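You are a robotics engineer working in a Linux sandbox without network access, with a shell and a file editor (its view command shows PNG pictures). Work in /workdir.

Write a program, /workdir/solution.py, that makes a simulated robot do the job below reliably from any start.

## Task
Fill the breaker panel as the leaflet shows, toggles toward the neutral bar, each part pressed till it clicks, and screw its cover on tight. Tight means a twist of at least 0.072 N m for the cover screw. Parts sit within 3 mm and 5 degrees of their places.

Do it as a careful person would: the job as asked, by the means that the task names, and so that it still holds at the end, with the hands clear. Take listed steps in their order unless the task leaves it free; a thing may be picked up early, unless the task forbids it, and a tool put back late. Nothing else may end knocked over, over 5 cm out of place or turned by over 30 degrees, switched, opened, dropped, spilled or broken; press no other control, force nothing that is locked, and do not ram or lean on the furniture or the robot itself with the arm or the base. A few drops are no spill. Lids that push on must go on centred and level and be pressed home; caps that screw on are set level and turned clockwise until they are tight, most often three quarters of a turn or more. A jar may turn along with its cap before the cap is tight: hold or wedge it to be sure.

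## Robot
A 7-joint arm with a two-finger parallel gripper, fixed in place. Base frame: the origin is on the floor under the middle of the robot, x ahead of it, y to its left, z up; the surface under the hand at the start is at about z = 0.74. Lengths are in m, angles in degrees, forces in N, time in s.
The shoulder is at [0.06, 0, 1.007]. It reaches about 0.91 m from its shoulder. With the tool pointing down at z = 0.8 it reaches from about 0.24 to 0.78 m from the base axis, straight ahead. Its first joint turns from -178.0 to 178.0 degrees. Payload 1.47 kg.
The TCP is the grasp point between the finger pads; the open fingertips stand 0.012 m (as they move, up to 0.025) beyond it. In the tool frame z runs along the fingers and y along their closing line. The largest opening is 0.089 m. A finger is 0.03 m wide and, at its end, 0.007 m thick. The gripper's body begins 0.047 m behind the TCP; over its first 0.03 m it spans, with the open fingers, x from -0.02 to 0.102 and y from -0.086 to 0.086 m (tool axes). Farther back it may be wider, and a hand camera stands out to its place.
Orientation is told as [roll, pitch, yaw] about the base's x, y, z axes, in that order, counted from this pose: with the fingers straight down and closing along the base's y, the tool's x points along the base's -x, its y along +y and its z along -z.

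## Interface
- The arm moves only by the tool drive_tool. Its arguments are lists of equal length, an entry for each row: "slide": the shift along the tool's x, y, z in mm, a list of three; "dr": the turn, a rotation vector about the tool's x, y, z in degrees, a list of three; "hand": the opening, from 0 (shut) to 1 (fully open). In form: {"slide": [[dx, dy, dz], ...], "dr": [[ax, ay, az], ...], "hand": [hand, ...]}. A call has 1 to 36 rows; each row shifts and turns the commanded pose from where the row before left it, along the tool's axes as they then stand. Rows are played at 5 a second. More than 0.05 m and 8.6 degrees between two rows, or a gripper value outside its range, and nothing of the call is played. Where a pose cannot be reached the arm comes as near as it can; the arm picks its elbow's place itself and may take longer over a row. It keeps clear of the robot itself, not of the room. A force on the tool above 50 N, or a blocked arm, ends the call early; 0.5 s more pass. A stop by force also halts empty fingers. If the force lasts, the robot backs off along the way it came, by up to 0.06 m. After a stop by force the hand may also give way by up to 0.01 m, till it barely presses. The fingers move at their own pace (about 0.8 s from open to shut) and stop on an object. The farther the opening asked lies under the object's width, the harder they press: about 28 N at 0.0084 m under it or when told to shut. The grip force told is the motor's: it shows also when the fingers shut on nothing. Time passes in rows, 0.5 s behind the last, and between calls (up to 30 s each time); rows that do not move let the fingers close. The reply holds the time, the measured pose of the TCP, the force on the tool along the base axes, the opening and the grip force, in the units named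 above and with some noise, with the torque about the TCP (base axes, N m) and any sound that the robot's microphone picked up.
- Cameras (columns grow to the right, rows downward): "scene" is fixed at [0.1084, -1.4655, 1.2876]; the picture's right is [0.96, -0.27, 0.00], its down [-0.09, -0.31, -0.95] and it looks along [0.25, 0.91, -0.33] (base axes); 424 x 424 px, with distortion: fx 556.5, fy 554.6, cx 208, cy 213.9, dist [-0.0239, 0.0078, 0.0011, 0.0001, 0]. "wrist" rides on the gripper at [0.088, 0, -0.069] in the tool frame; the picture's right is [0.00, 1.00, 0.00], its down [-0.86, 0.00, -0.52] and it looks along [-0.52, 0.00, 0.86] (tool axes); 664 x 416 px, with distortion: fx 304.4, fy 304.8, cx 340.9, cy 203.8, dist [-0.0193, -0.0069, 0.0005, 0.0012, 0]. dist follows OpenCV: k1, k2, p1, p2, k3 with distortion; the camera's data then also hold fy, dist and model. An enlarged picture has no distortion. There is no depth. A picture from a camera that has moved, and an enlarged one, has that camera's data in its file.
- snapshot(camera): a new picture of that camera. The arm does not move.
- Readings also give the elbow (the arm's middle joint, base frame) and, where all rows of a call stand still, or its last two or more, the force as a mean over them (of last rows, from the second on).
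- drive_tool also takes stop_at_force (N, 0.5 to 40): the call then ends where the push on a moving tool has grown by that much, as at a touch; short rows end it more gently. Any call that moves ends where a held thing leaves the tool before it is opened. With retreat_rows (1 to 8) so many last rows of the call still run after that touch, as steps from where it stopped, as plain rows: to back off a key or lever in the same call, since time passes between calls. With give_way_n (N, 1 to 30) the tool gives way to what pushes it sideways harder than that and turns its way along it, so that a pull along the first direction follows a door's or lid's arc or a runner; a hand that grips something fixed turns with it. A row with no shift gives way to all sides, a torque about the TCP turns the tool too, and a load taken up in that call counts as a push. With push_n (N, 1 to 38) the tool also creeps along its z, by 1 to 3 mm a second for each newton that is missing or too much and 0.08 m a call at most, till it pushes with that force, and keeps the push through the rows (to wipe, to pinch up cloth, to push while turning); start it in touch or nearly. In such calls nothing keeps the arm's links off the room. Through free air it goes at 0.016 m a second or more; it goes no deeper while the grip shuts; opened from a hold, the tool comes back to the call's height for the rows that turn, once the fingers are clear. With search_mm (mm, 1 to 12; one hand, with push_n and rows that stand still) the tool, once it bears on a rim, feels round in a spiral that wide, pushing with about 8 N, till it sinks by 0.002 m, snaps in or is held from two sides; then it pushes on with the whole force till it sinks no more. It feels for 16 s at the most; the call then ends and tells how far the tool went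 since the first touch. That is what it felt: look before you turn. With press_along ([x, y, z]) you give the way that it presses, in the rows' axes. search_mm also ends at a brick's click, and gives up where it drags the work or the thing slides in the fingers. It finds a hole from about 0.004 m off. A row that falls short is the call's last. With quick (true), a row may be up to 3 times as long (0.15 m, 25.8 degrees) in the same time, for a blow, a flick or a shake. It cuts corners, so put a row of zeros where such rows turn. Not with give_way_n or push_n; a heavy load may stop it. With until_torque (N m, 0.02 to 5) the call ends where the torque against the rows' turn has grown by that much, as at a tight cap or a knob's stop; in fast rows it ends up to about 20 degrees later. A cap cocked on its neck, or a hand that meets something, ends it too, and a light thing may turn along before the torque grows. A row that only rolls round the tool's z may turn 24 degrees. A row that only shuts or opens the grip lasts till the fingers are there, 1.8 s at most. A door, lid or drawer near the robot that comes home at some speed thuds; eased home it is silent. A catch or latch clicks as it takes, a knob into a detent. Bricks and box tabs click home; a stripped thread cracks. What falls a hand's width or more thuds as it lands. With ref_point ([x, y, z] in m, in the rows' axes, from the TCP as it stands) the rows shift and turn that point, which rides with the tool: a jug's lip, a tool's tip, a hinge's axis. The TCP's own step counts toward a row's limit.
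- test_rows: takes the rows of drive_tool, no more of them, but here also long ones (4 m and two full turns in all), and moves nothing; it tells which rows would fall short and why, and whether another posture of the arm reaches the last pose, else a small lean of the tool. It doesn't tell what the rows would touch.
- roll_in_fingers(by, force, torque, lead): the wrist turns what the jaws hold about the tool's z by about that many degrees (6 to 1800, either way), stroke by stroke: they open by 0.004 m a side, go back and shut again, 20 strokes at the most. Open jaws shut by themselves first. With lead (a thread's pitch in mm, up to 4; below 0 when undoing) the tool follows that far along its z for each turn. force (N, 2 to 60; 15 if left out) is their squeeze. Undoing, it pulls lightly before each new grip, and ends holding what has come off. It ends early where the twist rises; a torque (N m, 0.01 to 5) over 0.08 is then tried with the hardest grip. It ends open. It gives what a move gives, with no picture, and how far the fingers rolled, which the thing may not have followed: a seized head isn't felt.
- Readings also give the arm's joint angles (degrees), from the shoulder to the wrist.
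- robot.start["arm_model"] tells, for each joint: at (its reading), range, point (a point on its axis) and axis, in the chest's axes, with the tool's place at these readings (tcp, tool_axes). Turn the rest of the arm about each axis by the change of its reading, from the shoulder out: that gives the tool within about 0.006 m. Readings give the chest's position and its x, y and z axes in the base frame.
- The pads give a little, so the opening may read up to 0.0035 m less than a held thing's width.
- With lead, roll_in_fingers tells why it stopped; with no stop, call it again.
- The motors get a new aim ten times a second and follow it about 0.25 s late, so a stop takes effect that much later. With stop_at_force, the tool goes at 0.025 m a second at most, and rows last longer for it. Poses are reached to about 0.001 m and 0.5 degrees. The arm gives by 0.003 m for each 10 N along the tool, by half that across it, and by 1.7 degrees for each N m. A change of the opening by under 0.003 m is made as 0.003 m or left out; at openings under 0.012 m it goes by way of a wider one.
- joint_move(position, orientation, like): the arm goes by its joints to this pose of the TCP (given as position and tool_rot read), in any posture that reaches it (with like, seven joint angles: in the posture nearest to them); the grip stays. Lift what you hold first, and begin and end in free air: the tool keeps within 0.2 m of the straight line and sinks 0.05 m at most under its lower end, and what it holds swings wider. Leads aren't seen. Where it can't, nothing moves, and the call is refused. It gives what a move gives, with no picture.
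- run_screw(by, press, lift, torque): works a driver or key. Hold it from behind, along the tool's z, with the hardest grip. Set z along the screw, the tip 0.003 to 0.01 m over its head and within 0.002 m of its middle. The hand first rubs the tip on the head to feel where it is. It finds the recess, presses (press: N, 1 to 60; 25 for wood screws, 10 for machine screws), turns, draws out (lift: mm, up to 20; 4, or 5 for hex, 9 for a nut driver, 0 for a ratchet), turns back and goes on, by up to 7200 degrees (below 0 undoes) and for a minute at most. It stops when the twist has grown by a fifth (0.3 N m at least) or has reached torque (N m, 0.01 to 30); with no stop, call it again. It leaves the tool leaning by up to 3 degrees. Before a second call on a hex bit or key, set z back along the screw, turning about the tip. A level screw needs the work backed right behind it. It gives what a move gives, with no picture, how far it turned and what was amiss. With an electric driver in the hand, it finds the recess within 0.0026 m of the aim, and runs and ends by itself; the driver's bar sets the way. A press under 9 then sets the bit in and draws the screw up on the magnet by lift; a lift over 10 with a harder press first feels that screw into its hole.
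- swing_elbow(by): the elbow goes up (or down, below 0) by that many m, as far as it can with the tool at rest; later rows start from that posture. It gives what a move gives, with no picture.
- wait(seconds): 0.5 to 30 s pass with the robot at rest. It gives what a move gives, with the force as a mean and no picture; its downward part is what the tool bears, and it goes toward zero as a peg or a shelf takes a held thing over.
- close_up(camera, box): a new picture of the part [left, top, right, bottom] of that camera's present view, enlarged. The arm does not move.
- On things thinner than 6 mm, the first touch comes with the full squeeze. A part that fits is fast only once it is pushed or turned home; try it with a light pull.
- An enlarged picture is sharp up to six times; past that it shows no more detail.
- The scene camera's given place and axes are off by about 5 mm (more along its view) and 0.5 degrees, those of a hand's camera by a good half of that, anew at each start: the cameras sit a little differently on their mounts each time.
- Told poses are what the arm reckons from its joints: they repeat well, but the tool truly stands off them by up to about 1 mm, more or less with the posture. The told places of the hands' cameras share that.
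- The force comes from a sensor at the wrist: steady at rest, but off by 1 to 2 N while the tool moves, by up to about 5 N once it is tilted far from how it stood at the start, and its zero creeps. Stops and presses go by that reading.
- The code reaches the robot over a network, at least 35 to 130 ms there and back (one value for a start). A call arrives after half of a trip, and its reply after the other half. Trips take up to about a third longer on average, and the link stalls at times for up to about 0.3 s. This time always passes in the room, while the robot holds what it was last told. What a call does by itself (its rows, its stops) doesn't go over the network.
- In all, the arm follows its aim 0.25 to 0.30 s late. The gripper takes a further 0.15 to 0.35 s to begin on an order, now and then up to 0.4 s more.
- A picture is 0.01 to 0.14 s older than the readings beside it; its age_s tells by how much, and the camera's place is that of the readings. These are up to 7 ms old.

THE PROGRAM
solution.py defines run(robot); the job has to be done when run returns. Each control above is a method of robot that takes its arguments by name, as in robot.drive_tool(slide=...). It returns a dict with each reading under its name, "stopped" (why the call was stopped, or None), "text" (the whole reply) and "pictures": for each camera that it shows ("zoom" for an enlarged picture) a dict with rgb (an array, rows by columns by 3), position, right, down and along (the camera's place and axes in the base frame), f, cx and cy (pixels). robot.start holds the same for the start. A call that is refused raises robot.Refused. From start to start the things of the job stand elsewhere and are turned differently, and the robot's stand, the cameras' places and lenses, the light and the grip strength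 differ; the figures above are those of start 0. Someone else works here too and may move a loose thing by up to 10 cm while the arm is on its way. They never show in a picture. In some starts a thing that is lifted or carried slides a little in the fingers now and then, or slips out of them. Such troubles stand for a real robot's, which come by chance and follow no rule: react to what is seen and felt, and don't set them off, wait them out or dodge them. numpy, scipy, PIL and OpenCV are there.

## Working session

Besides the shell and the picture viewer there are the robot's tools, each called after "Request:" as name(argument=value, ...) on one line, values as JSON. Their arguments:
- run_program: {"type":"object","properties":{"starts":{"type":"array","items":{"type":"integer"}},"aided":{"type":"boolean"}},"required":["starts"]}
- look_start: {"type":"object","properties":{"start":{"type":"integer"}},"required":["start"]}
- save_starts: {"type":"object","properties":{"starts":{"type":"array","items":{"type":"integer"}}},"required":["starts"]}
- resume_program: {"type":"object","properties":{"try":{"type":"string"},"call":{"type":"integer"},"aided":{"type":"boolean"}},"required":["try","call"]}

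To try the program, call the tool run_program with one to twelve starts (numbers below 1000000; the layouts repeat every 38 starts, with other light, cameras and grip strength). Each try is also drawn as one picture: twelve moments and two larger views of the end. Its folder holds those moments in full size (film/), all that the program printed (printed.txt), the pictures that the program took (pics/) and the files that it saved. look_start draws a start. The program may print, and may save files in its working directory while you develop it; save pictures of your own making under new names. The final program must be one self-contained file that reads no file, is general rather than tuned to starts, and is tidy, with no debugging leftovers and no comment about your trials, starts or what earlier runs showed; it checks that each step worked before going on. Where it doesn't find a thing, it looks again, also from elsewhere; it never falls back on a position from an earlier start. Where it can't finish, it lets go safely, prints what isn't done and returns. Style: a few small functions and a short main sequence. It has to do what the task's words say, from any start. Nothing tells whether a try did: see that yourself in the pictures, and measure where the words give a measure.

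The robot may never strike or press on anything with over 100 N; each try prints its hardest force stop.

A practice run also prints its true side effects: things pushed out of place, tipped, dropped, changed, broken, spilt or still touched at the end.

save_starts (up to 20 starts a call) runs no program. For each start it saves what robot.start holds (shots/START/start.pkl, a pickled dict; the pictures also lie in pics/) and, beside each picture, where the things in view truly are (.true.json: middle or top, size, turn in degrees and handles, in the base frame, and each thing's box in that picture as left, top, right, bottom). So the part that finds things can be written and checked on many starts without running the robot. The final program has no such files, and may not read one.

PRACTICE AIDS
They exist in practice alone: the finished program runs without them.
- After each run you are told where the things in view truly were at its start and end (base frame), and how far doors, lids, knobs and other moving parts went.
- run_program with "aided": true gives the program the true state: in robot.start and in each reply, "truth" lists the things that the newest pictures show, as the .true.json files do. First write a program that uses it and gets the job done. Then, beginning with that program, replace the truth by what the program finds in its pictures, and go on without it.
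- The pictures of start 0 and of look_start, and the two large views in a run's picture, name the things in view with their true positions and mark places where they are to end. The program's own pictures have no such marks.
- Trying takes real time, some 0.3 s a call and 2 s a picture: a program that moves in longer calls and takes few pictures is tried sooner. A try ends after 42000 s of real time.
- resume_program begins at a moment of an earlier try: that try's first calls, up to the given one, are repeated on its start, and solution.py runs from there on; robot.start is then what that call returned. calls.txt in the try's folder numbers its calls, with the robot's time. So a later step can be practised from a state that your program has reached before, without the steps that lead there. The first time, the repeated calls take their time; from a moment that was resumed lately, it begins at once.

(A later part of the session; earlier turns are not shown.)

```bash
cd /workdir && for s in 9 18; do echo == $s; grep -n -A200 "CHECKPOINT cover" runs/029_start$s/log.txt | sed -E 's/stop_at_force/saf/' | cut -c1-190 | grep -v "close" | head -70; done
```

```text
== 9
199:[191 361.6] CHECKPOINT cover
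200-  192 362.6 drive2  [497.2, -28.8, 900.7] [0.3, -0.4, -90.0] F[-0.19, 0.13, -0.35] M[-0.02, -0.04, -0.01] w20.8 
201-  193 364.6 joint0  [355.4, -253.9, 819.9] [-0.2, 18.2, -90.1] F[-0.1, -0.1, -0.3] M[0.03, 0.0, -0.01] w20.8 
202-  195 371.7 joint0  [384.0, -204.0, 836.3] [0.3, -1.8, -19.9] F[-0.3, 0.1, 0.2] M[-0.03, -0.05, 0.0] w20.8 
203-  197 376.1 joint0  [366.3, -209.8, 839.7] [0.0, 0.1, 131.2] F[-0.2, -0.1, -0.2] M[0.0, -0.03, 0.0] w20.8 
204-[198 376.1] fit screw_try screw q 0.97 [-0.6, -0.5, 0.0, 0.0, 0.0, 3.0]
205-  199 379.9 drive15 {'saf': 4} [366.2, -209.6, 768.9] [0.0, 0.2, 134.2] F[-0.1, 0.0, 0.2] M[-0.01, -0.02, 0.0] w20.8 
206-  200 381.7 drive8 {'saf': 2} [366.0, -209.6, 765.2] [0.0, 0.2, 134.2] F[-0.2, 0.0, 0.4] M[0.0, 0.0, 0.01] w20.8 ['stopped in row 6: the force on the tool changed by as much as was aske'
207-  201 383.3 drive2  [366.0, -209.6, 765.2] [0.0, 0.2, 134.2] F[-0.15, -0.13, 0.06] M[0.0, -0.05, 0.01] w8.9 
208-[201 383.3] load [-12.5, 0.0, 20.2, -137.9, 0.0, -115.7] off [0.1, 0.1, -0.4, 0.0, 0.2, -0.1]
209-[201 383.3] az 0 [535.6, 96.5, 817.4, 76.5, -76.7, 64.2] 80.0
210-  203 391.0 drive33  [536.0, 95.5, 883.7] [1.0, 79.7, 90.7] F[-0.2, -0.2, -0.4] M[-0.09, -0.07, 0.07] w8.9 
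211-[203 391.0] glide True cpu 0.36
212-  204 393.8 drive11 {'saf': 4} [536.6, 96.0, 831.3] [0.9, 79.7, 90.7] F[0.1, -0.2, -0.1] M[-0.04, -0.07, 0.03] w8.9 
213-[205 393.8] fit screw_try panel q 0.44 [-0.1, 0.2, 0.0, 0.0, 0.0, 0.0]
214-[205 393.8] fit screw_try screw q 1.0 [0.1, 0.3, 0.2, -0.0, 0.5, -0.0]
215-  206 395.1 drive2  [535.6, 96.5, 828.2] [0.7, 79.7, 90.5] F[0.0, -0.2, 0.0] M[-0.02, -0.07, 0.04] w8.9 
216-  207 398.1 drive13 {'saf': 2.5} [535.2, 96.9, 818.2] [1.1, 79.6, 90.9] F[-0.5, -0.2, -0.4] M[0.01, -0.03, 0.01] w8.9 ['stopped in row 12: the force on the tool changed by as much as was
217-[207 398.1] peck 0 [-0.21, 0.22, 0.77]
218-  209 399.7 drive2  [536.3, 96.4, 818.2] [-0.5, 79.9, 89.3] F[-0.32, 0.17, -0.13] M[-0.05, -0.06, 0.03] w14.9 
219-  210 401.5 drive6  [536.5, 170.2, 831.2] [-0.3, 79.9, 89.4] F[0.1, -0.3, 0.0] M[-0.02, -0.07, 0.02] w14.9 
220-  211 402.5 drive2  [536.6, 170.1, 831.4] [-0.5, 79.9, 89.3] F[0.07, -0.07, -0.05] M[-0.05, -0.07, 0.03] w14.9 
221-  212 407.4 joint0  [536.3, 89.8, 896.2] [-0.1, 0.0, -90.4] F[-0.2, 0.3, 0.4] M[-0.05, -0.03, 0.01] w14.9 
222-[213 407.4] fit screw_try screw q 0.98 [0.2, 0.3, 0.0, 0.0, 0.0, -0.0]
223-[213 407.4] fit screw_try panel q 0.31 [0.0, -0.8, 0.0, 0.0, 0.0, 0.0]
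224-  214 412.0 drive19 {'saf': 4} [535.8, 88.9, 823.2] [-0.1, 0.0, -89.9] F[0.0, 0.2, 0.1] M[-0.04, 0.0, 0.0] w14.9 
225-  215 413.7 drive8 {'saf': 2} [536.3, 89.0, 820.2] [-0.1, 0.0, -89.9] F[-0.2, 0.2, 0.4] M[-0.05, -0.04, 0.01] w14.9 ['stopped in row 5: the force on the tool changed by as much as was as
226-[215 413.7] touch [0.74, 0.04, -0.83]
227-  216 415.9 drive8  [526.3, 85.1, 821.2] [0.0, -0.1, -41.1] F[-0.1, 0.3, 0.1] M[-0.05, -0.01, 0.0] w14.9 
228-  217 417.5 drive2  [526.9, 86.0, 821.3] [0.1, -0.1, -41.1] F[1.02, 1.29, 0.0] M[0.0, -0.06, 0.04] w9.2 
229-  218 421.0 drive14  [542.9, 85.8, 821.1] [-0.1, -0.1, -139.5] F[0.4, 3.1, 0.5] M[0.05, -0.03, -0.03] w8.9 
230-  219 422.2 drive2  [543.4, 85.2, 820.9] [0.0, -0.1, -139.5] F[-0.15, 1.0, 0.19] M[-0.02, -0.02, 0.0] w14.9 
231-[219 422.2] stroke 0 [2.07, -1.03, 0.9] [0.4, 3.1, 0.5] 9.2 8.9
232-  220 425.6 drive14  [526.4, 85.6, 821.4] [0.1, -0.2, -41.2] F[-0.7, 0.3, 0.1] M[-0.05, -0.09, 0.0] w14.9 
233-  221 427.1 drive2  [527.3, 85.8, 821.5] [0.2, -0.2, -41.3] F[0.62, 0.93, 0.12] M[-0.02, -0.08, 0.03] w8.9 
234-  222 430.5 drive14  [542.9, 85.6, 821.2] [0.1, 0.0, -139.6] F[-2.8, 2.0, 1.0] M[0.0, 0.01, -0.02] w8.9 
235-  223 431.9 drive2  [543.1, 84.9, 821.3] [0.1, 0.0, -139.4] F[-0.89, 0.64, 0.25] M[-0.01, -0.02, 0.01] w14.9 
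236-[223 431.9] stroke 1 [1.75, 1.61, 2.1] [-2.8, 2.0, 1.0] 8.9 8.9
237-  224 435.3 drive14  [526.6, 85.2, 821.1] [0.2, -0.3, -41.0] F[-0.1, 0.1, 0.3] M[-0.02, -0.01, 0.0] w14.9 
238-  225 436.8 drive2  [527.4, 85.3, 821.5] [0.4, -0.3, -41.1] F[1.1, 1.19, 0.12] M[0.0, -0.05, 0.02] w8.9 
239-  226 440.2 drive14  [542.5, 85.5, 821.1] [0.0, 0.0, -139.5] F[-3.5, 1.1, 1.4] M[0.0, 0.07, -0.04] w8.9 
240-  227 441.4 drive2  [543.4, 85.1, 820.8] [0.0, 0.1, -139.3] F[-0.78, 0.41, 0.22] M[0.0, -0.03, 0.0] w14.9 
241-[227 441.4] stroke 2 [0.22, -0.59, 0.88] [-3.5, 1.1, 1.4] 8.9 8.9
242-  228 444.9 drive14  [526.3, 85.3, 820.5] [0.2, -0.2, -41.1] F[-0.3, -0.1, 0.2] M[0.0, -0.02, 0.0] w14.9 
243-  229 446.3 drive2  [527.1, 85.7, 820.9] [0.3, -0.2, -41.1] F[1.09, 1.3, 0.1] M[0.04, -0.06, 0.04] w8.9 
244-  230 449.7 drive14  [543.1, 85.9, 820.7] [-0.3, 0.1, -139.5] F[-1.8, 3.2, 0.8] M[0.02, 0.05, -0.04] w8.9 
245-  231 451.1 drive2  [542.9, 84.7, 821.4] [0.2, 0.3, -139.5] F[-0.57, 0.94, 0.27] M[0.0, -0.01, 0.0] w14.9 
246-[231 451.1] stroke 3 [2.06, -0.15, 1.08] [-1.8, 3.2, 0.8] 8.9 8.9
247-  232 454.6 drive14  [526.8, 84.9, 820.7] [0.3, -0.1, -41.5] F[0.0, 0.2, 0.1] M[-0.04, 0.0, 0.0] w14.9 
248-  233 456.2 drive2  [527.3, 85.5, 821.0] [0.2, -0.2, -41.3] F[0.6, 0.57, 0.23] M[0.01, -0.06, 0.03] w8.9 
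249-  234 459.6 drive14  [542.7, 85.5, 820.7] [-0.1, 0.1, -139.5] F[-2.9, 1.2, 1.1] M[0.06, 0.02, -0.02] w8.9 
250-  235 461.0 drive2  [543.4, 85.0, 821.2] [-0.1, 0.1, -139.4] F[-0.76, 0.31, -0.22] M[0.0, 0.01, 0.0] w14.9 
251-[235 461.0] stroke 4 [2.08, 1.05, 0.78] [-2.9, 1.2, 1.1] 8.9 8.9
252-  236 464.5 drive14  [526.6, 85.5, 821.5] [0.1, -0.1, -41.4] F[0.0, -0.3, 0.6] M[0.04, 0.0, 0.01] w14.9 
253-  237 466.1 drive2  [526.7, 86.0, 821.5] [0.2, -0.1, -41.2] F[1.0, 1.23, -0.09] M[0.03, -0.08, 0.02] w8.9 
254-  238 469.5 drive14  [543.1, 85.8, 821.2] [0.0, 0.3, -139.5] F[-1.7, 3.0, 1.0] M[0.02, -0.02, -0.02] w8.9 
255-  239 471.0 drive2  [543.3, 84.6, 821.1] [0.0, 0.2, -139.5] F[-0.98, 1.0, 0.53] M[0.01, -0.04, 0.0] w14.9 
256-[239 471.0] stroke 5 [0.11, 1.6, 1.43] [-1.7, 3.0, 1.0] 8.9 8.9
257-  240 474.4 drive14  [526.4, 84.6, 820.6] [0.2, 0.0, -41.4] F[-0.1, 0.1, 0.1] M[-0.03, -0.01, 0.0] w14.9 
258-  241 476.1 drive2  [527.3, 85.6, 820.7] [0.3, 0.0, -41.4] F[1.08, 1.14, 0.08] M[0.03, -0.05, 0.03] w8.9 
259-  242 479.5 drive14  [542.4, 85.3, 820.7] [0.1, 0.0, -139.4] F[-3.2, 0.8, 0.0] M[0.02, 0.03, -0.02] w8.9 
260-  243 481.0 drive2  [543.4, 85.1, 821.5] [0.1, -0.1, -139.4] F[-1.08, 0.4, -0.6] M[-0.05, -0.03, 0.0] w14.9 
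261-[243 481.0] stroke 6 [1.24, 0.9, 1.09] [-3.2, 0.8, 0.0] 8.9 8.9
262-  244 484.4 drive14  [526.3, 85.4, 821.5] [0.2, -0.3, -41.3] F[-0.1, 0.0, -0.2] M[-0.01, 0.0, 0.0] w14.9 
263-  245 485.8 drive2  [527.1, 85.7, 821.8] [0.3, 0.0, -41.3] F[0.31, 1.3, 0.13] M[0.02, -0.02, 0.02] w9.2 
264-  246 489.2 drive14  [542.6, 85.5, 821.7] [-0.1, 0.2, -139.7] F[-2.1, 1.9, 3.2] M[-0.03, 0.01, -0.02] w9.2 
265-  247 490.9 drive2  [542.6, 85.4, 821.6] [-0.2, 0.2, -139.8] F[-0.04, 0.46, 0.38] M[-0.04, 0.03, 0.01] w14.9 
266-[247 490.9] stroke 7 [0.66, 0.93, 1.35] [-2.1, 1.9, 3.2] 9.2 9.2
267-  248 494.3 drive14  [526.7, 85.4, 821.4] [0.2, -0.2, -41.2] F[-0.3, 0.1, 0.1] M[-0.04, -0.04, -0.01] w14.9 
268-  249 495.9 drive2  [527.2, 85.8, 821.6] [0.3, -0.2, -41.3] F[0.7, 0.93, 0.03] M[-0.01, -0.07, 0.03] w9.2 
== 18
121:[117 235.1] CHECKPOINT cover
122-  118 236.0 drive2  [446.4, -79.2, 901.3] [0.1, -0.1, -90.1] F[-0.35, -0.04, -0.16] M[0.01, -0.06, 0.0] w20.8 
123-  119 238.3 joint0  [416.9, -302.5, 819.3] [0.0, 18.1, -70.2] F[-0.2, -0.2, 0.2] M[0.02, -0.03, -0.01] w20.8 
124-  121 245.7 joint0  [423.7, -259.2, 836.3] [0.1, -1.7, -25.3] F[-0.3, -0.1, 0.1] M[0.02, -0.04, 0.01] w20.8 
125-  123 249.8 joint0  [402.0, -263.4, 839.5] [-0.1, 0.0, 108.5] F[-0.3, 0.1, -0.1] M[0.0, -0.05, 0.01] w20.8 
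126-[124 249.8] fit screw_try screw q 0.92 [-0.4, -0.3, 0.0, -0.0, -0.0, -2.3]
127-  125 253.6 drive15 {'saf': 4} [400.7, -263.6, 768.7] [0.0, -0.2, 106.4] F[-0.4, -0.1, 0.1] M[0.01, -0.06, 0.01] w20.8 
128-  126 255.4 drive9 {'saf': 2} [401.1, -263.9, 765.1] [0.0, -0.1, 106.4] F[-0.2, -0.1, 1.1] M[-0.01, -0.06, 0.02] w20.8 ['stopped in row 6: the force on the tool changed by as much as was
129-  127 257.0 drive2  [401.1, -263.9, 765.1] [0.0, -0.1, 106.4] F[-0.33, 0.02, 0.34] M[-0.01, -0.06, 0.02] w8.9 
130-[127 257.0] load [-12.5, 0.0, 20.2, 137.9, -0.0, 115.7] off [0.2, -0.4, -0.3, -0.0, -0.1, -0.2]
131-[127 257.0] az 0 [484.5, 47.0, 817.5, 76.6, -76.6, 64.2] 80.0
132-  129 264.1 drive31  [485.3, 47.1, 882.8] [0.2, 80.2, 89.8] F[0.5, -0.2, -0.3] M[-0.04, 0.02, -0.01] w8.9 
133-[129 264.1] glide True cpu 0.24
134-  130 267.0 drive11 {'saf': 4} [485.1, 46.8, 830.9] [0.2, 80.2, 90.0] F[0.2, 0.0, -0.2] M[-0.05, 0.01, 0.04] w8.9 
135-[131 267.0] fit screw_try panel q 0.42 [0.4, 0.6, 0.0, 0.0, 0.0, 0.0]
136-[131 267.0] fit screw_try screw q 1.0 [-0.2, 0.3, -0.4, 0.0, 0.9, -0.0]
137-  132 268.2 drive2  [485.7, 47.6, 827.9] [0.1, 80.2, 89.9] F[0.1, -0.2, -0.5] M[-0.09, 0.01, 0.05] w8.9 
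138-  133 271.2 drive14 {'saf': 2.5} [484.8, 47.1, 817.7] [0.3, 80.2, 90.1] F[-0.1, -0.3, -0.2] M[-0.05, 0.01, 0.05] w8.9 ['stopped in row 12: the force on the tool changed by as much as was
139-[133 271.2] peck 0 [-0.04, -0.51, 0.24]
140-  135 272.7 drive2  [485.3, 48.0, 818.1] [0.2, 80.1, 90.0] F[-0.02, -0.23, -0.29] M[-0.04, 0.02, 0.02] w14.9 
141-  136 274.3 drive5  [485.4, 121.5, 831.2] [0.3, 80.1, 90.0] F[0.1, -0.1, -1.0] M[-0.17, 0.01, 0.03] w14.9 
142-  137 275.3 drive2  [485.4, 121.7, 831.2] [0.2, 80.1, 89.9] F[0.0, 0.01, -0.47] M[-0.1, 0.0, 0.04] w14.9 
143-  138 281.0 joint0  [489.1, 41.3, 937.8] [-0.1, 0.1, -89.9] F[-0.2, 0.2, 0.0] M[-0.03, -0.03, 0.01] w14.9 
144-  139 282.0 joint0  [484.6, 40.4, 896.0] [-0.1, 0.1, -90.0] F[-0.4, 0.2, -0.1] M[-0.02, -0.04, 0.01] w14.9 
145-[140 282.0] fit screw_try screw q 1.0 [0.1, -0.1, 0.0, 0.0, 0.0, 0.0]
146-[140 282.0] fit screw_try panel q 0.36 [-0.9, -0.5, 0.0, 0.0, 0.0, 0.0]
147-  141 286.5 drive19 {'saf': 4} [483.7, 39.7, 822.8] [-0.1, 0.1, -90.0] F[-0.3, 0.1, 0.0] M[-0.01, -0.06, 0.01] w14.9 
148-  142 288.1 drive7 {'saf': 2} [483.8, 39.9, 819.8] [-0.1, 0.0, -90.0] F[-0.1, -0.3, 1.1] M[0.03, -0.04, 0.03] w14.9 ['stopped in row 5: the force on the tool changed by as much as was as
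149-[142 288.1] touch [0.3, 0.07, -1.27]
150-  143 290.3 drive8  [474.8, 36.7, 820.5] [-0.1, 0.1, -40.7] F[-0.3, -0.1, -0.1] M[0.01, -0.05, 0.01] w14.9 
151-  144 291.7 drive2  [475.2, 37.2, 820.6] [0.0, 0.0, -41.2] F[0.72, 1.11, 0.17] M[0.01, -0.08, 0.03] w8.9 
152-  145 295.1 drive14  [494.1, 37.3, 820.7] [0.3, 0.4, -138.7] F[6.1, 3.7, 0.3] M[0.1, -0.18, 0.04] w8.9 
153-  146 296.9 drive2  [494.1, 37.3, 820.6] [0.2, 0.4, -138.7] F[-0.09, 0.37, 0.32] M[-0.03, -0.05, 0.01] w14.9 
154-[146 296.9] stroke 0 [1.48, 2.76, 1.47] [6.1, 3.7, 0.3] 8.9 8.9
155-  147 300.3 drive14  [474.4, 35.9, 821.1] [0.3, -0.1, -40.8] F[-0.2, -0.1, 0.3] M[0.01, -0.03, 0.01] w14.9 
156-  148 301.7 drive2  [475.2, 37.0, 820.7] [0.4, -0.1, -40.7] F[0.83, 1.1, -0.07] M[0.09, -0.08, 0.04] w8.9 
157-  149 305.2 drive14  [493.7, 36.7, 820.8] [0.2, 0.5, -139.0] F[4.0, 2.5, -0.1] M[0.02, -0.19, 0.01] w8.9 
158-  150 307.0 drive2  [493.8, 36.6, 820.8] [0.2, 0.5, -139.1] F[-0.08, 0.29, -0.09] M[0.0, -0.02, 0.0] w14.9 
159-[150 307.0] stroke 1 [2.41, 0.4, 0.36] [4.0, 2.5, -0.1] 8.9 8.9
160-  151 310.4 drive14  [474.5, 35.9, 820.9] [0.2, 0.0, -40.9] F[-0.3, -0.3, 0.3] M[0.03, -0.03, 0.01] w14.9 
161-  152 311.8 drive2  [475.4, 36.5, 820.8] [0.3, -0.1, -40.8] F[1.08, 1.36, -0.04] M[0.04, -0.05, 0.03] w9.2 
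162-  153 315.2 drive14  [493.5, 36.8, 820.7] [0.1, 0.6, -138.9] F[4.3, 1.9, -0.1] M[0.05, -0.2, 0.04] w9.2 
163-  154 317.0 drive2  [493.6, 36.8, 820.8] [0.1, 0.6, -138.9] F[-0.2, 0.02, 0.0] M[0.01, -0.05, 0.01] w14.9 
164-[154 317.0] stroke 2 [1.07, 2.47, 1.18] [4.3, 1.9, -0.1] 9.2 9.2
165-  155 320.4 drive14  [474.4, 36.0, 821.0] [0.3, 0.1, -41.0] F[-0.3, 0.0, 0.0] M[0.0, -0.05, 0.01] w14.9 
166-  156 321.9 drive2  [475.3, 36.9, 820.8] [0.5, 0.0, -40.9] F[0.85, 1.16, -0.07] M[0.04, -0.11, 0.05] w8.9 
167-  157 325.3 drive14  [493.7, 37.0, 821.1] [0.4, 0.5, -138.8] F[5.0, 1.5, -0.1] M[0.09, -0.16, 0.04] w8.9 
168-  158 327.1 drive2  [493.8, 37.0, 821.1] [0.4, 0.4, -138.8] F[0.01, 0.22, -0.06] M[-0.03, -0.01, 0.01] w14.9 
169-[158 327.1] stroke 3 [3.36, 1.45, 1.22] [5.0, 1.5, -0.1] 8.9 8.9
170-  159 330.5 drive14  [474.8, 36.2, 821.1] [0.2, 0.0, -41.1] F[-0.3, 0.0, 0.0] M[0.0, -0.04, 0.02] w14.9 
171-  160 331.9 drive2  [475.3, 36.9, 821.5] [0.3, 0.0, -40.9] F[1.0, 1.19, -0.07] M[0.04, -0.08, 0.03] w8.9 
172-  161 335.3 drive14  [493.7, 37.0, 821.2] [0.4, 0.4, -138.9] F[5.1, 1.8, 0.1] M[0.12, -0.15, 0.05] w8.9 
173-  162 337.1 drive2  [493.7, 37.0, 821.3] [0.4, 0.5, -138.9] F[-0.07, 0.07, 0.15] M[0.01, -0.03, 0.01] w14.9 
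174-[162 337.1] stroke 4 [1.22, 2.67, 1.13] [5.1, 1.8, 0.1] 8.9 8.9
175-  163 340.4 drive14  [475.1, 36.0, 820.9] [0.2, 0.1, -40.9] F[-0.3, 0.0, 0.0] M[-0.01, -0.04, -0.01] w14.9 
176-  164 341.8 drive2  [475.4, 36.7, 821.1] [0.4, 0.0, -40.9] F[1.0, 1.16, -0.04] M[0.04, -0.07, 0.03] w9.2 
177-  165 345.2 drive14  [493.5, 36.7, 820.9] [0.1, 0.4, -138.9] F[5.1, 1.8, 0.1] M[0.07, -0.14, 0.04] w8.9 
178-  166 347.2 drive2  [493.6, 36.7, 821.0] [0.1, 0.4, -138.9] F[-0.06, 0.14, 0.07] M[0.01, -0.03, 0.01] w14.9 
179-[166 347.2] stroke 5 [1.27, 1.79, 1.19] [5.1, 1.8, 0.1] 9.2 8.9
180-  167 350.6 drive14  [474.5, 35.9, 821.0] [0.2, 0.0, -41.0] F[-0.1, 0.2, 0.1] M[-0.03, 0.0, 0.01] w14.9 
181-  168 352.0 drive2  [475.3, 36.9, 820.5] [0.4, 0.0, -40.8] F[1.14, 1.05, -0.11] M[0.09, -0.06, 0.04] w9.2 
182-  169 355.4 drive14  [493.8, 36.8, 820.3] [0.2, 0.5, -138.9] F[5.5, 2.0, -0.1] M[0.06, -0.28, 0.03] w9.2 
183-  170 357.2 drive2  [493.8, 36.8, 820.3] [0.1, 0.5, -139.0] F[-0.14, 0.2, -0.08] M[-0.02, -0.03, 0.01] w14.9 
184-[170 357.2] stroke 6 [2.22, 0.68, 1.32] [5.5, 2.0, -0.1] 9.2 9.2
185-  171 360.5 drive14  [474.7, 35.9, 821.0] [0.2, -0.2, -41.0] F[-0.6, 0.1, -0.2] M[-0.01, -0.08, 0.01] w14.9 
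186-  172 362.1 drive2  [475.5, 36.9, 821.0] [0.3, -0.2, -40.9] F[0.66, 1.22, -0.13] M[0.03, -0.06, 0.04] w9.2 
187-  173 365.5 drive14  [493.7, 36.7, 820.8] [0.1, 0.3, -138.8] F[4.7, 2.4, 0.2] M[-0.01, -0.17, 0.04] w9.2 
188-  174 367.1 drive2  [493.7, 36.6, 820.9] [0.0, 0.3, -138.8] F[-0.14, 0.53, 0.01] M[-0.07, -0.03, 0.01] w14.9 
189-[174 367.1] stroke 7 [2.49, 2.75, 1.65] [4.7, 2.4, 0.2] 9.2 9.2
190-  175 370.5 drive14  [474.8, 36.3, 820.8] [0.2, 0.0, -41.0] F[-0.4, 0.1, 0.0] M[-0.03, -0.05, 0.01] w14.9 
```

```bash
cd /workdir && for s in 9 18; do echo == $s; grep "stroke" runs/029_start$s/log.txt | cut -d' ' -f3- | tail -n +9; tail -8 runs/029_start$s/log.txt | sed -E 's/stop_at_force/saf/' | cut -c1-230; done; ls runs/029_start9 | head -30
```

```text
== 9
stroke 8 [1.68, 1.43, 1.32] [-2.6, 2.0, 1.4] 9.2 8.9
stroke 9 [1.2, 1.01, 1.22] [-2.5, 3.1, 0.9] 8.9 8.9
stroke 10 [1.18, 0.98, 0.5] [-2.8, 2.5, 2.0] 8.9 8.9
stroke 11 [-0.87, -1.16, 1.59] [-2.3, 2.8, 1.1] 8.9 8.9
stroke 12 [-0.39, 0.11, 1.06] [-3.5, 0.7, 1.1] 8.9 8.9
stroke 13 [0.78, 0.17, 1.02] [-3.1, -0.2, 1.0] 8.9 8.9
stroke 14 [1.93, 0.6, 0.39] [-2.9, 1.9, 1.2] 8.9 8.9
stroke 15 [0.39, 0.19, 0.19] [-2.3, 2.0, 0.8] 8.9 8.9
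stroke 16 [-0.19, 0.91, 0.61] [-3.9, 1.4, 1.8] 8.9 8.9
stroke 17 [-0.57, -0.31, 0.48] [-1.5, 3.3, 0.5] 8.9 8.9
stroke 18 [-0.88, -0.71, 0.5] [-3.3, 1.1, 1.0] 8.9 8.9
stroke 19 [1.35, -0.62, 0.48] [-1.4, 3.2, 0.7] 8.9 8.9
stroke 20 [1.48, -0.42, -0.46] [-0.5, 2.9, 0.7] 8.9 8.9
stroke 21 [0.51, 4.2, 0.25] [-3.2, 1.0, 1.2] 8.9 8.9
stroke 22 [-1.61, 3.41, 0.3] [-3.4, 1.2, 1.5] 8.9 8.9
stroke 23 [-0.57, -0.54, -0.69] [-0.4, -0.2, 1.0] 0.0 0.0
  307 638.1 drive2  [543.7, 85.0, 821.0] [0.0, 0.0, -139.4] F[-1.44, 0.35, 0.49] M[0.0, -0.06, -0.01] w14.9 
[307 638.1] stroke 22 [-1.61, 3.41, 0.3] [-3.4, 1.2, 1.5] 8.9 8.9
  308 641.6 drive14  [526.2, 85.4, 821.3] [0.2, -0.3, -41.3] F[0.0, 0.1, 0.4] M[-0.03, -0.01, -0.01] w14.9 
  309 643.0 drive2  [526.7, 85.4, 823.0] [0.2, -0.3, -41.3] F[-0.91, 0.28, 2.78] M[-0.01, -0.06, -0.01] w0.0 
  310 644.5 drive14  [529.3, 86.4, 823.2] [0.2, -0.1, -57.3] F[-0.4, -0.2, 1.0] M[0.01, -0.06, -0.01] w0.0 ['stopped in row 3: the held thing left the tool; the commanded pose is ']
  311 646.1 drive2  [529.3, 86.4, 823.2] [0.2, -0.1, -57.3] F[-0.34, -0.03, 0.35] M[-0.03, -0.04, -0.01] w14.9 
[311 646.1] stroke 23 [-0.57, -0.54, -0.69] [-0.4, -0.2, 1.0] 0.0 0.0
   refused drive_tool row 1 steps farther than a row can; nothing moved
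== 18
stroke 8 [1.63, 1.13, 0.36] [5.1, 2.3, -0.1] 8.9 8.9
stroke 9 [2.79, 1.93, 1.36] [3.7, 0.8, -0.1] 9.2 8.9
stroke 10 [2.09, 2.0, 1.63] [4.2, 2.3, 0.0] 8.9 8.9
stroke 11 [2.19, 2.69, 2.56] [5.5, 2.3, 0.0] 9.2 8.9
stroke 12 [2.89, 0.78, 1.67] [3.8, 2.8, 0.0] 8.9 8.9
stroke 13 [1.25, 1.2, 0.63] [3.1, 2.6, 0.3] 8.9 8.9
stroke 14 [2.03, 1.38, 1.64] [3.7, 2.4, -0.3] 8.9 8.9
stroke 15 [3.23, 1.5, 0.64] [5.1, 3.6, 0.2] 8.9 8.9
stroke 16 [1.67, 1.93, 1.45] [4.9, 2.8, 0.1] 8.9 8.9
stroke 17 [1.21, 1.36, 0.63] [4.6, 3.0, 0.0] 8.9 8.9
stroke 18 [1.12, 1.02, 0.16] [4.8, 1.8, -0.3] 8.9 8.9
stroke 19 [0.22, 0.85, 0.37] [4.6, 1.5, -0.2] 8.9 8.9
stroke 20 [2.32, 1.83, 0.61] [4.0, 2.1, 0.0] 8.9 8.9
stroke 21 [1.35, 1.43, 0.04] [0.2, -0.5, 3.3] 8.9 0.0
stroke 22 [1.43, 4.21, -0.58] [1.6, -0.8, 0.2] 8.9 8.9
stroke 23 [1.54, 0.08, 0.36] [0.0, 0.1, -0.2] 8.9 0.0
stroke 24 [2.64, 2.67, -0.24] [-0.3, -0.6, 0.7] 8.9 8.9
stroke 25 [3.46, -0.58, 0.48] [-0.5, 0.1, 0.6] 8.9 0.0
  242 538.1 drive2  [491.9, 36.2, 821.1] [0.0, 0.2, -138.9] F[-0.03, -0.31, -0.03] M[-0.03, -0.05, 0.0] w14.4 ['stops so far: 1, the hardest at 50 N']
[242 538.1] stroke 24 [2.64, 2.67, -0.24] [-0.3, -0.6, 0.7] 8.9 8.9
  243 541.6 drive14  [474.8, 36.1, 820.9] [0.3, -0.1, -40.8] F[-0.3, 0.2, 0.0] M[-0.03, -0.04, -0.01] w14.4 ['stops so far: 1, the hardest at 50 N']
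  244 543.2 drive2  [475.4, 36.5, 821.2] [0.4, -0.2, -40.7] F[0.7, 1.24, 0.01] M[0.01, -0.05, 0.05] w8.9 ['stops so far: 1, the hardest at 50 N']
  245 544.9 drive14  [479.2, 38.0, 823.1] [0.1, 0.0, -65.7] F[-0.5, 0.1, 0.6] M[-0.01, -0.04, -0.01] w0.0 ['stops so far: 1, the hardest at 50 N', 'stopped in row 4: the held thing left the tool; the commanded pose is ']
  246 546.3 drive2  [479.6, 38.4, 823.0] [0.1, 0.0, -65.7] F[-0.47, -0.08, 0.26] M[-0.02, -0.05, 0.0] w14.9 ['stops so far: 1, the hardest at 50 N']
[246 546.3] stroke 25 [3.46, -0.58, 0.48] [-0.5, 0.1, 0.6] 8.9 0.0
   refused drive_tool row 1 steps farther than a row can; nothing moved
calls.txt
ck_cover.pkl
ck_survey.pkl
film
film.png
log.txt
pics
printed.txt
solution.py
v0001.png
v0003.png
v0005.png
v0007.png
v0009.png
v0011.png
v0013.png
v0015.png
v0018.png
v0020.png
v0022.png
v0024.png
v0026.png
v0028.png
v0033.png
v0036.png
v0041.png
v0049.png
v0055.png
v0057.png
v0062.png
```

```bash
cd /workdir && nproc && grep -h "torque" runs/0*/printed.txt runs/0*/log.txt 2>/dev/null | cut -c1-260 | sort | uniq -c | sort -rn | head -12; cat dev/lib.py dev/show.py dev/t_box.py; grep -h "stopped in" runs/029*/log.txt | sed -E "s/.*stopped in row [0-9]+: //" | sort | uniq -c
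```

```text
2
      1 roll t 215.9 [535.5, 79.7, 820.6] [0.7, 0.4, 66.1] F [-0.1, 0.06, 0.01] M [-0.03, 0.0, 0.0] w 0.0149 0.1 the twist at the wrist rose to the torque asked for ['fingers rolled: 21.0', 'strokes: 2', 'stopped: the twist at the wrist rose to the torque asked for']
      1 roll 0.10 13.1 t 240.4 [535.6, 79.4, 820.5] [0.6, 0.5, 58.3] F [-0.05, 0.16, 0.08] M [-0.02, -0.01, 0.0] w 0.0143 0.0 the twist at the wrist rose to the torque asked for ['fingers rolled: 10.0', 'strokes: 2', 'stopped: the twist at the wrist rose to the torque
      1 roll 0.10 11.8 t 253.2 [535.5, 79.3, 820.6] [0.6, 0.4, 60.0] F [-0.13, 0.06, -0.05] M [-0.02, 0.0, 0.0] w 0.0149 0.2 the twist at the wrist rose to the torque asked for ['fingers rolled: 2.0', 'strokes: 2', 'stopped: the twist at the wrist rose to the torque a
      1 roll 0.07 11.9 t 227.5 [535.7, 79.5, 820.6] [0.7, 0.4, 63.2] F [-0.41, 0.25, 0.08] M [-0.04, -0.02, 0.0] w 0.0149 0.0 the twist at the wrist rose to the torque asked for ['fingers rolled: 2.0', 'strokes: 2', 'stopped: the twist at the wrist rose to the torque 
import pickle,time,glob,json,sys,os
exec(''.join(open(f).read() for f in sorted(glob.glob('/workdir/src/*.py'))))
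def mk(d,fix,w=89):
    T=d['told']; return View(dict(position=T[:3,3]/1000,down=T[:3,1],along=T[:3,2],f=d['f'],cx=d['centre'][0],cy=d['centre'][1],rgb=d['rgb']),fix,hand_at(d['hand'],d.get('w',w)))
def draw(v,things,scale=1):
    im=cv2.resize(v.rgb.astype(np.uint8)[:,:,::-1],None,fx=scale,fy=scale,interpolation=cv2.INTER_CUBIC)
    for t in things:
        m,h=edge_pieces(v,t,[])
        for a,b in zip(v.pixels(at(t.pose,m-h)),v.pixels(at(t.pose,m+h))):
            cv2.line(im,tuple((((a+.5)*scale-.5)*16).round().astype(int)),tuple((((b+.5)*scale-.5)*16).round().astype(int)),(0,255,0) if t.kind!='other' else (255,0,255),1,cv2.LINE_AA,4)
    return im
def sheet(ims,n,out='/tmp/a.png',s=1):
    ims=[cv2.resize(i,None,fx=s,fy=s,interpolation=cv2.INTER_AREA) for i in ims]
    h=max(i.shape[0] for i in ims);w=max(i.shape[1] for i in ims)
    M=np.zeros((h*((len(ims)+n-1)//n),w*n,3),np.uint8)
    for k,i in enumerate(ims): M[k//n*h:k//n*h+i.shape[0],k%n*w:k%n*w+i.shape[1]]=i
    cv2.imwrite(out,M)
def survey(s):
    f=sorted(glob.glob(f'/workdir/runs/*_start{s}/survey.pkl'))[-1]; d=pickle.load(open(f,'rb'))
    fix=np.eye(4); cal=[mk(x,fix) for x in d['cal']]; sv=[mk(x,fix,0) for x in d['survey']]
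    p=Thing('panel',PANEL,pickle.load(open('/workdir/dev/panels.pkl','rb'))[s]); p.pose[2,3]=740; calibrate(p,cal+([sv[2]] if len(cal)<6 else [])); survey.leaflet=mk(d['leaflet'],fix) if 'leaflet' in d else None
    return p,cal,sv

def truth(s):
    out={}
    for c in ('scene','wrist'):
        for t in json.load(open(f'/workdir/shots/{s}/pics/000_{c}.true.json'))['things']: out[tuple(t['centre'])]=t
    return list(out.values())
def dims(make,p0,cases,spans=(1.5,1,.6,.6),free=(1,1,0,0,0,1)):
    """cases: list of (view, pose, others); make(params)->(lines, occluding shape or None). Fits params and a small pose change per case."""
    p=np.array(p0,float); n=len(p); fr=np.nonzero(free)[0]; X=np.zeros((len(cases),6))
    for span in spans:
        lines,occ=make(p); lines=np.array(lines,float); mid,half,idx=pieces(lines,7); frac=np.linalg.norm(mid-lines[idx,0],axis=1)/np.linalg.norm(lines[idx,1]-lines[idx,0],axis=1); M=[]
        for k,(v,pose,others) in enumerate(cases):
            P=pose@motion(X[k]); ok=v.sees(at(P,mid),others+([Thing('x',occ,P)] if occ else []))
            if ok.sum()<6: continue
            f,ac,w=edges_near(v,at(P,mid[ok]),half[ok]@P[:3,:3].T,span); M.append((k,ok,f,ac,w/v.scale(P[:3,3])/(.3*span)))
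        def res(x):
            L=np.array(make(x[:n],True)[0] if make.__code__.co_argcount>1 else make(x[:n])[0],float); m=L[idx,0]+(L[idx,1]-L[idx,0])*frac[:,None]; X[:,fr]=x[n:].reshape(len(cases),-1)
            return np.concatenate([((cases[k][0].pixels(at(cases[k][1]@motion(X[k]),m[ok]))-f)*ac).sum(1)*w for k,ok,f,ac,w in M]+[(x[:n]-p0)/3,x[n:]/2])
        x=least_squares(res,np.r_[p,X[:,fr].ravel()],loss='cauchy',max_nfev=12).x; res(x); p=x[:n]
    return p,X
def thaw(ts): return [Thing(k,Shape([Solid(x) for x in c]) if c else PANEL if k=='panel' else ROW if k=='row' else KINDS[k].shape,P) for k,P,c in ts]
def views_of(run,who=''):
    out=[]
    for f in sorted(glob.glob(f'/workdir/runs/{run}/views.pkl')):
        for d in pickle.load(open(f,'rb')):
            if who in d['who']:
                d['rgb']=cv2.imread(os.path.dirname(f)+f"/v{d['n']:04d}.png")[:,:,::-1]; v=mk(d,d['fix']); v.d=d; v.tag=f"{f.split('/')[-2]}:{d['n']}"; out.append(v)
    return out
def label(im,t): cv2.putText(im,t,(4,16),0,.55,(0,255,255),1,cv2.LINE_AA); return im
# show.py run who [ncol scale]: overlays the last fit of each view
exec(open('/workdir/dev/lib.py').read())
V=views_of(sys.argv[1],sys.argv[2]); n=int(sys.argv[3]) if len(sys.argv)>3 else 3; sc=float(sys.argv[4]) if len(sys.argv)>4 else 1
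if len(sys.argv)>5: V=[v for v in V if str(v.d['n']) in sys.argv[5].split(',')]
sheet([label(draw(v,thaw([(f[0],f[2],None) for f in v.d['fits']])),v.tag+' '+v.d['who']+''.join(f' {f[3]:.2f}' for f in v.d['fits'])) for v in V[:24]],n,s=sc)
exec(open('/workdir/dev/lib.py').read())
def glints(chart,views,things):
    total,count=np.zeros(chart.points.shape[:2]),np.zeros(chart.points.shape[:2])
    lines=[np.ones(size,np.uint8) for size in ((1,11),(11,1))]
    for view in views:
        image=view.sample(np.log(view.smooth[...,2]+60),view.pixels(chart.points))
        opened=np.maximum(*[cv2.morphologyEx(image,cv2.MORPH_OPEN,line) for line in lines])
        seen=view.sees(chart.points,things)
        total,count=total+seen*np.minimum(cv2.GaussianBlur(image-opened,(0,0),1.5),.25),count+seen
    return total/np.maximum(count,3)
ims=[]
for s in range(20):
    try: p,cal,sv=survey(s)
    except Exception as e: continue
    V=(cal+[sv[2]])[:6]; t=time.time()
    ch=Chart(p.pose@shift(z=12),(-116,67),(-121,122),1.0); g=glints(ch,V,[p])
    pk=(g==ndimage.maximum_filter(g,15)); o=np.argsort(-g[pk])[:3]
    print(s,[(round(a,2),*at(inv(p.pose),x)[:2].round().tolist()) for a,x in zip(g[pk][o],ch.points[pk][o])],round(time.time()-t,1))
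    ims.append(label(cv2.cvtColor((np.clip(g/.2,0,1)*255).astype(np.uint8),cv2.COLOR_GRAY2BGR),str(s)))
sheet(ims,7)
     15 the force on the tool changed by as much as was ask']
      6 the force on the tool changed by as much as was aske']
      1 the force on the tool passed its limit at 50 N (the']
      6 the held thing left the tool; the commanded pose is ']
      1 the held thing left the tool; the commanded pose is']
```

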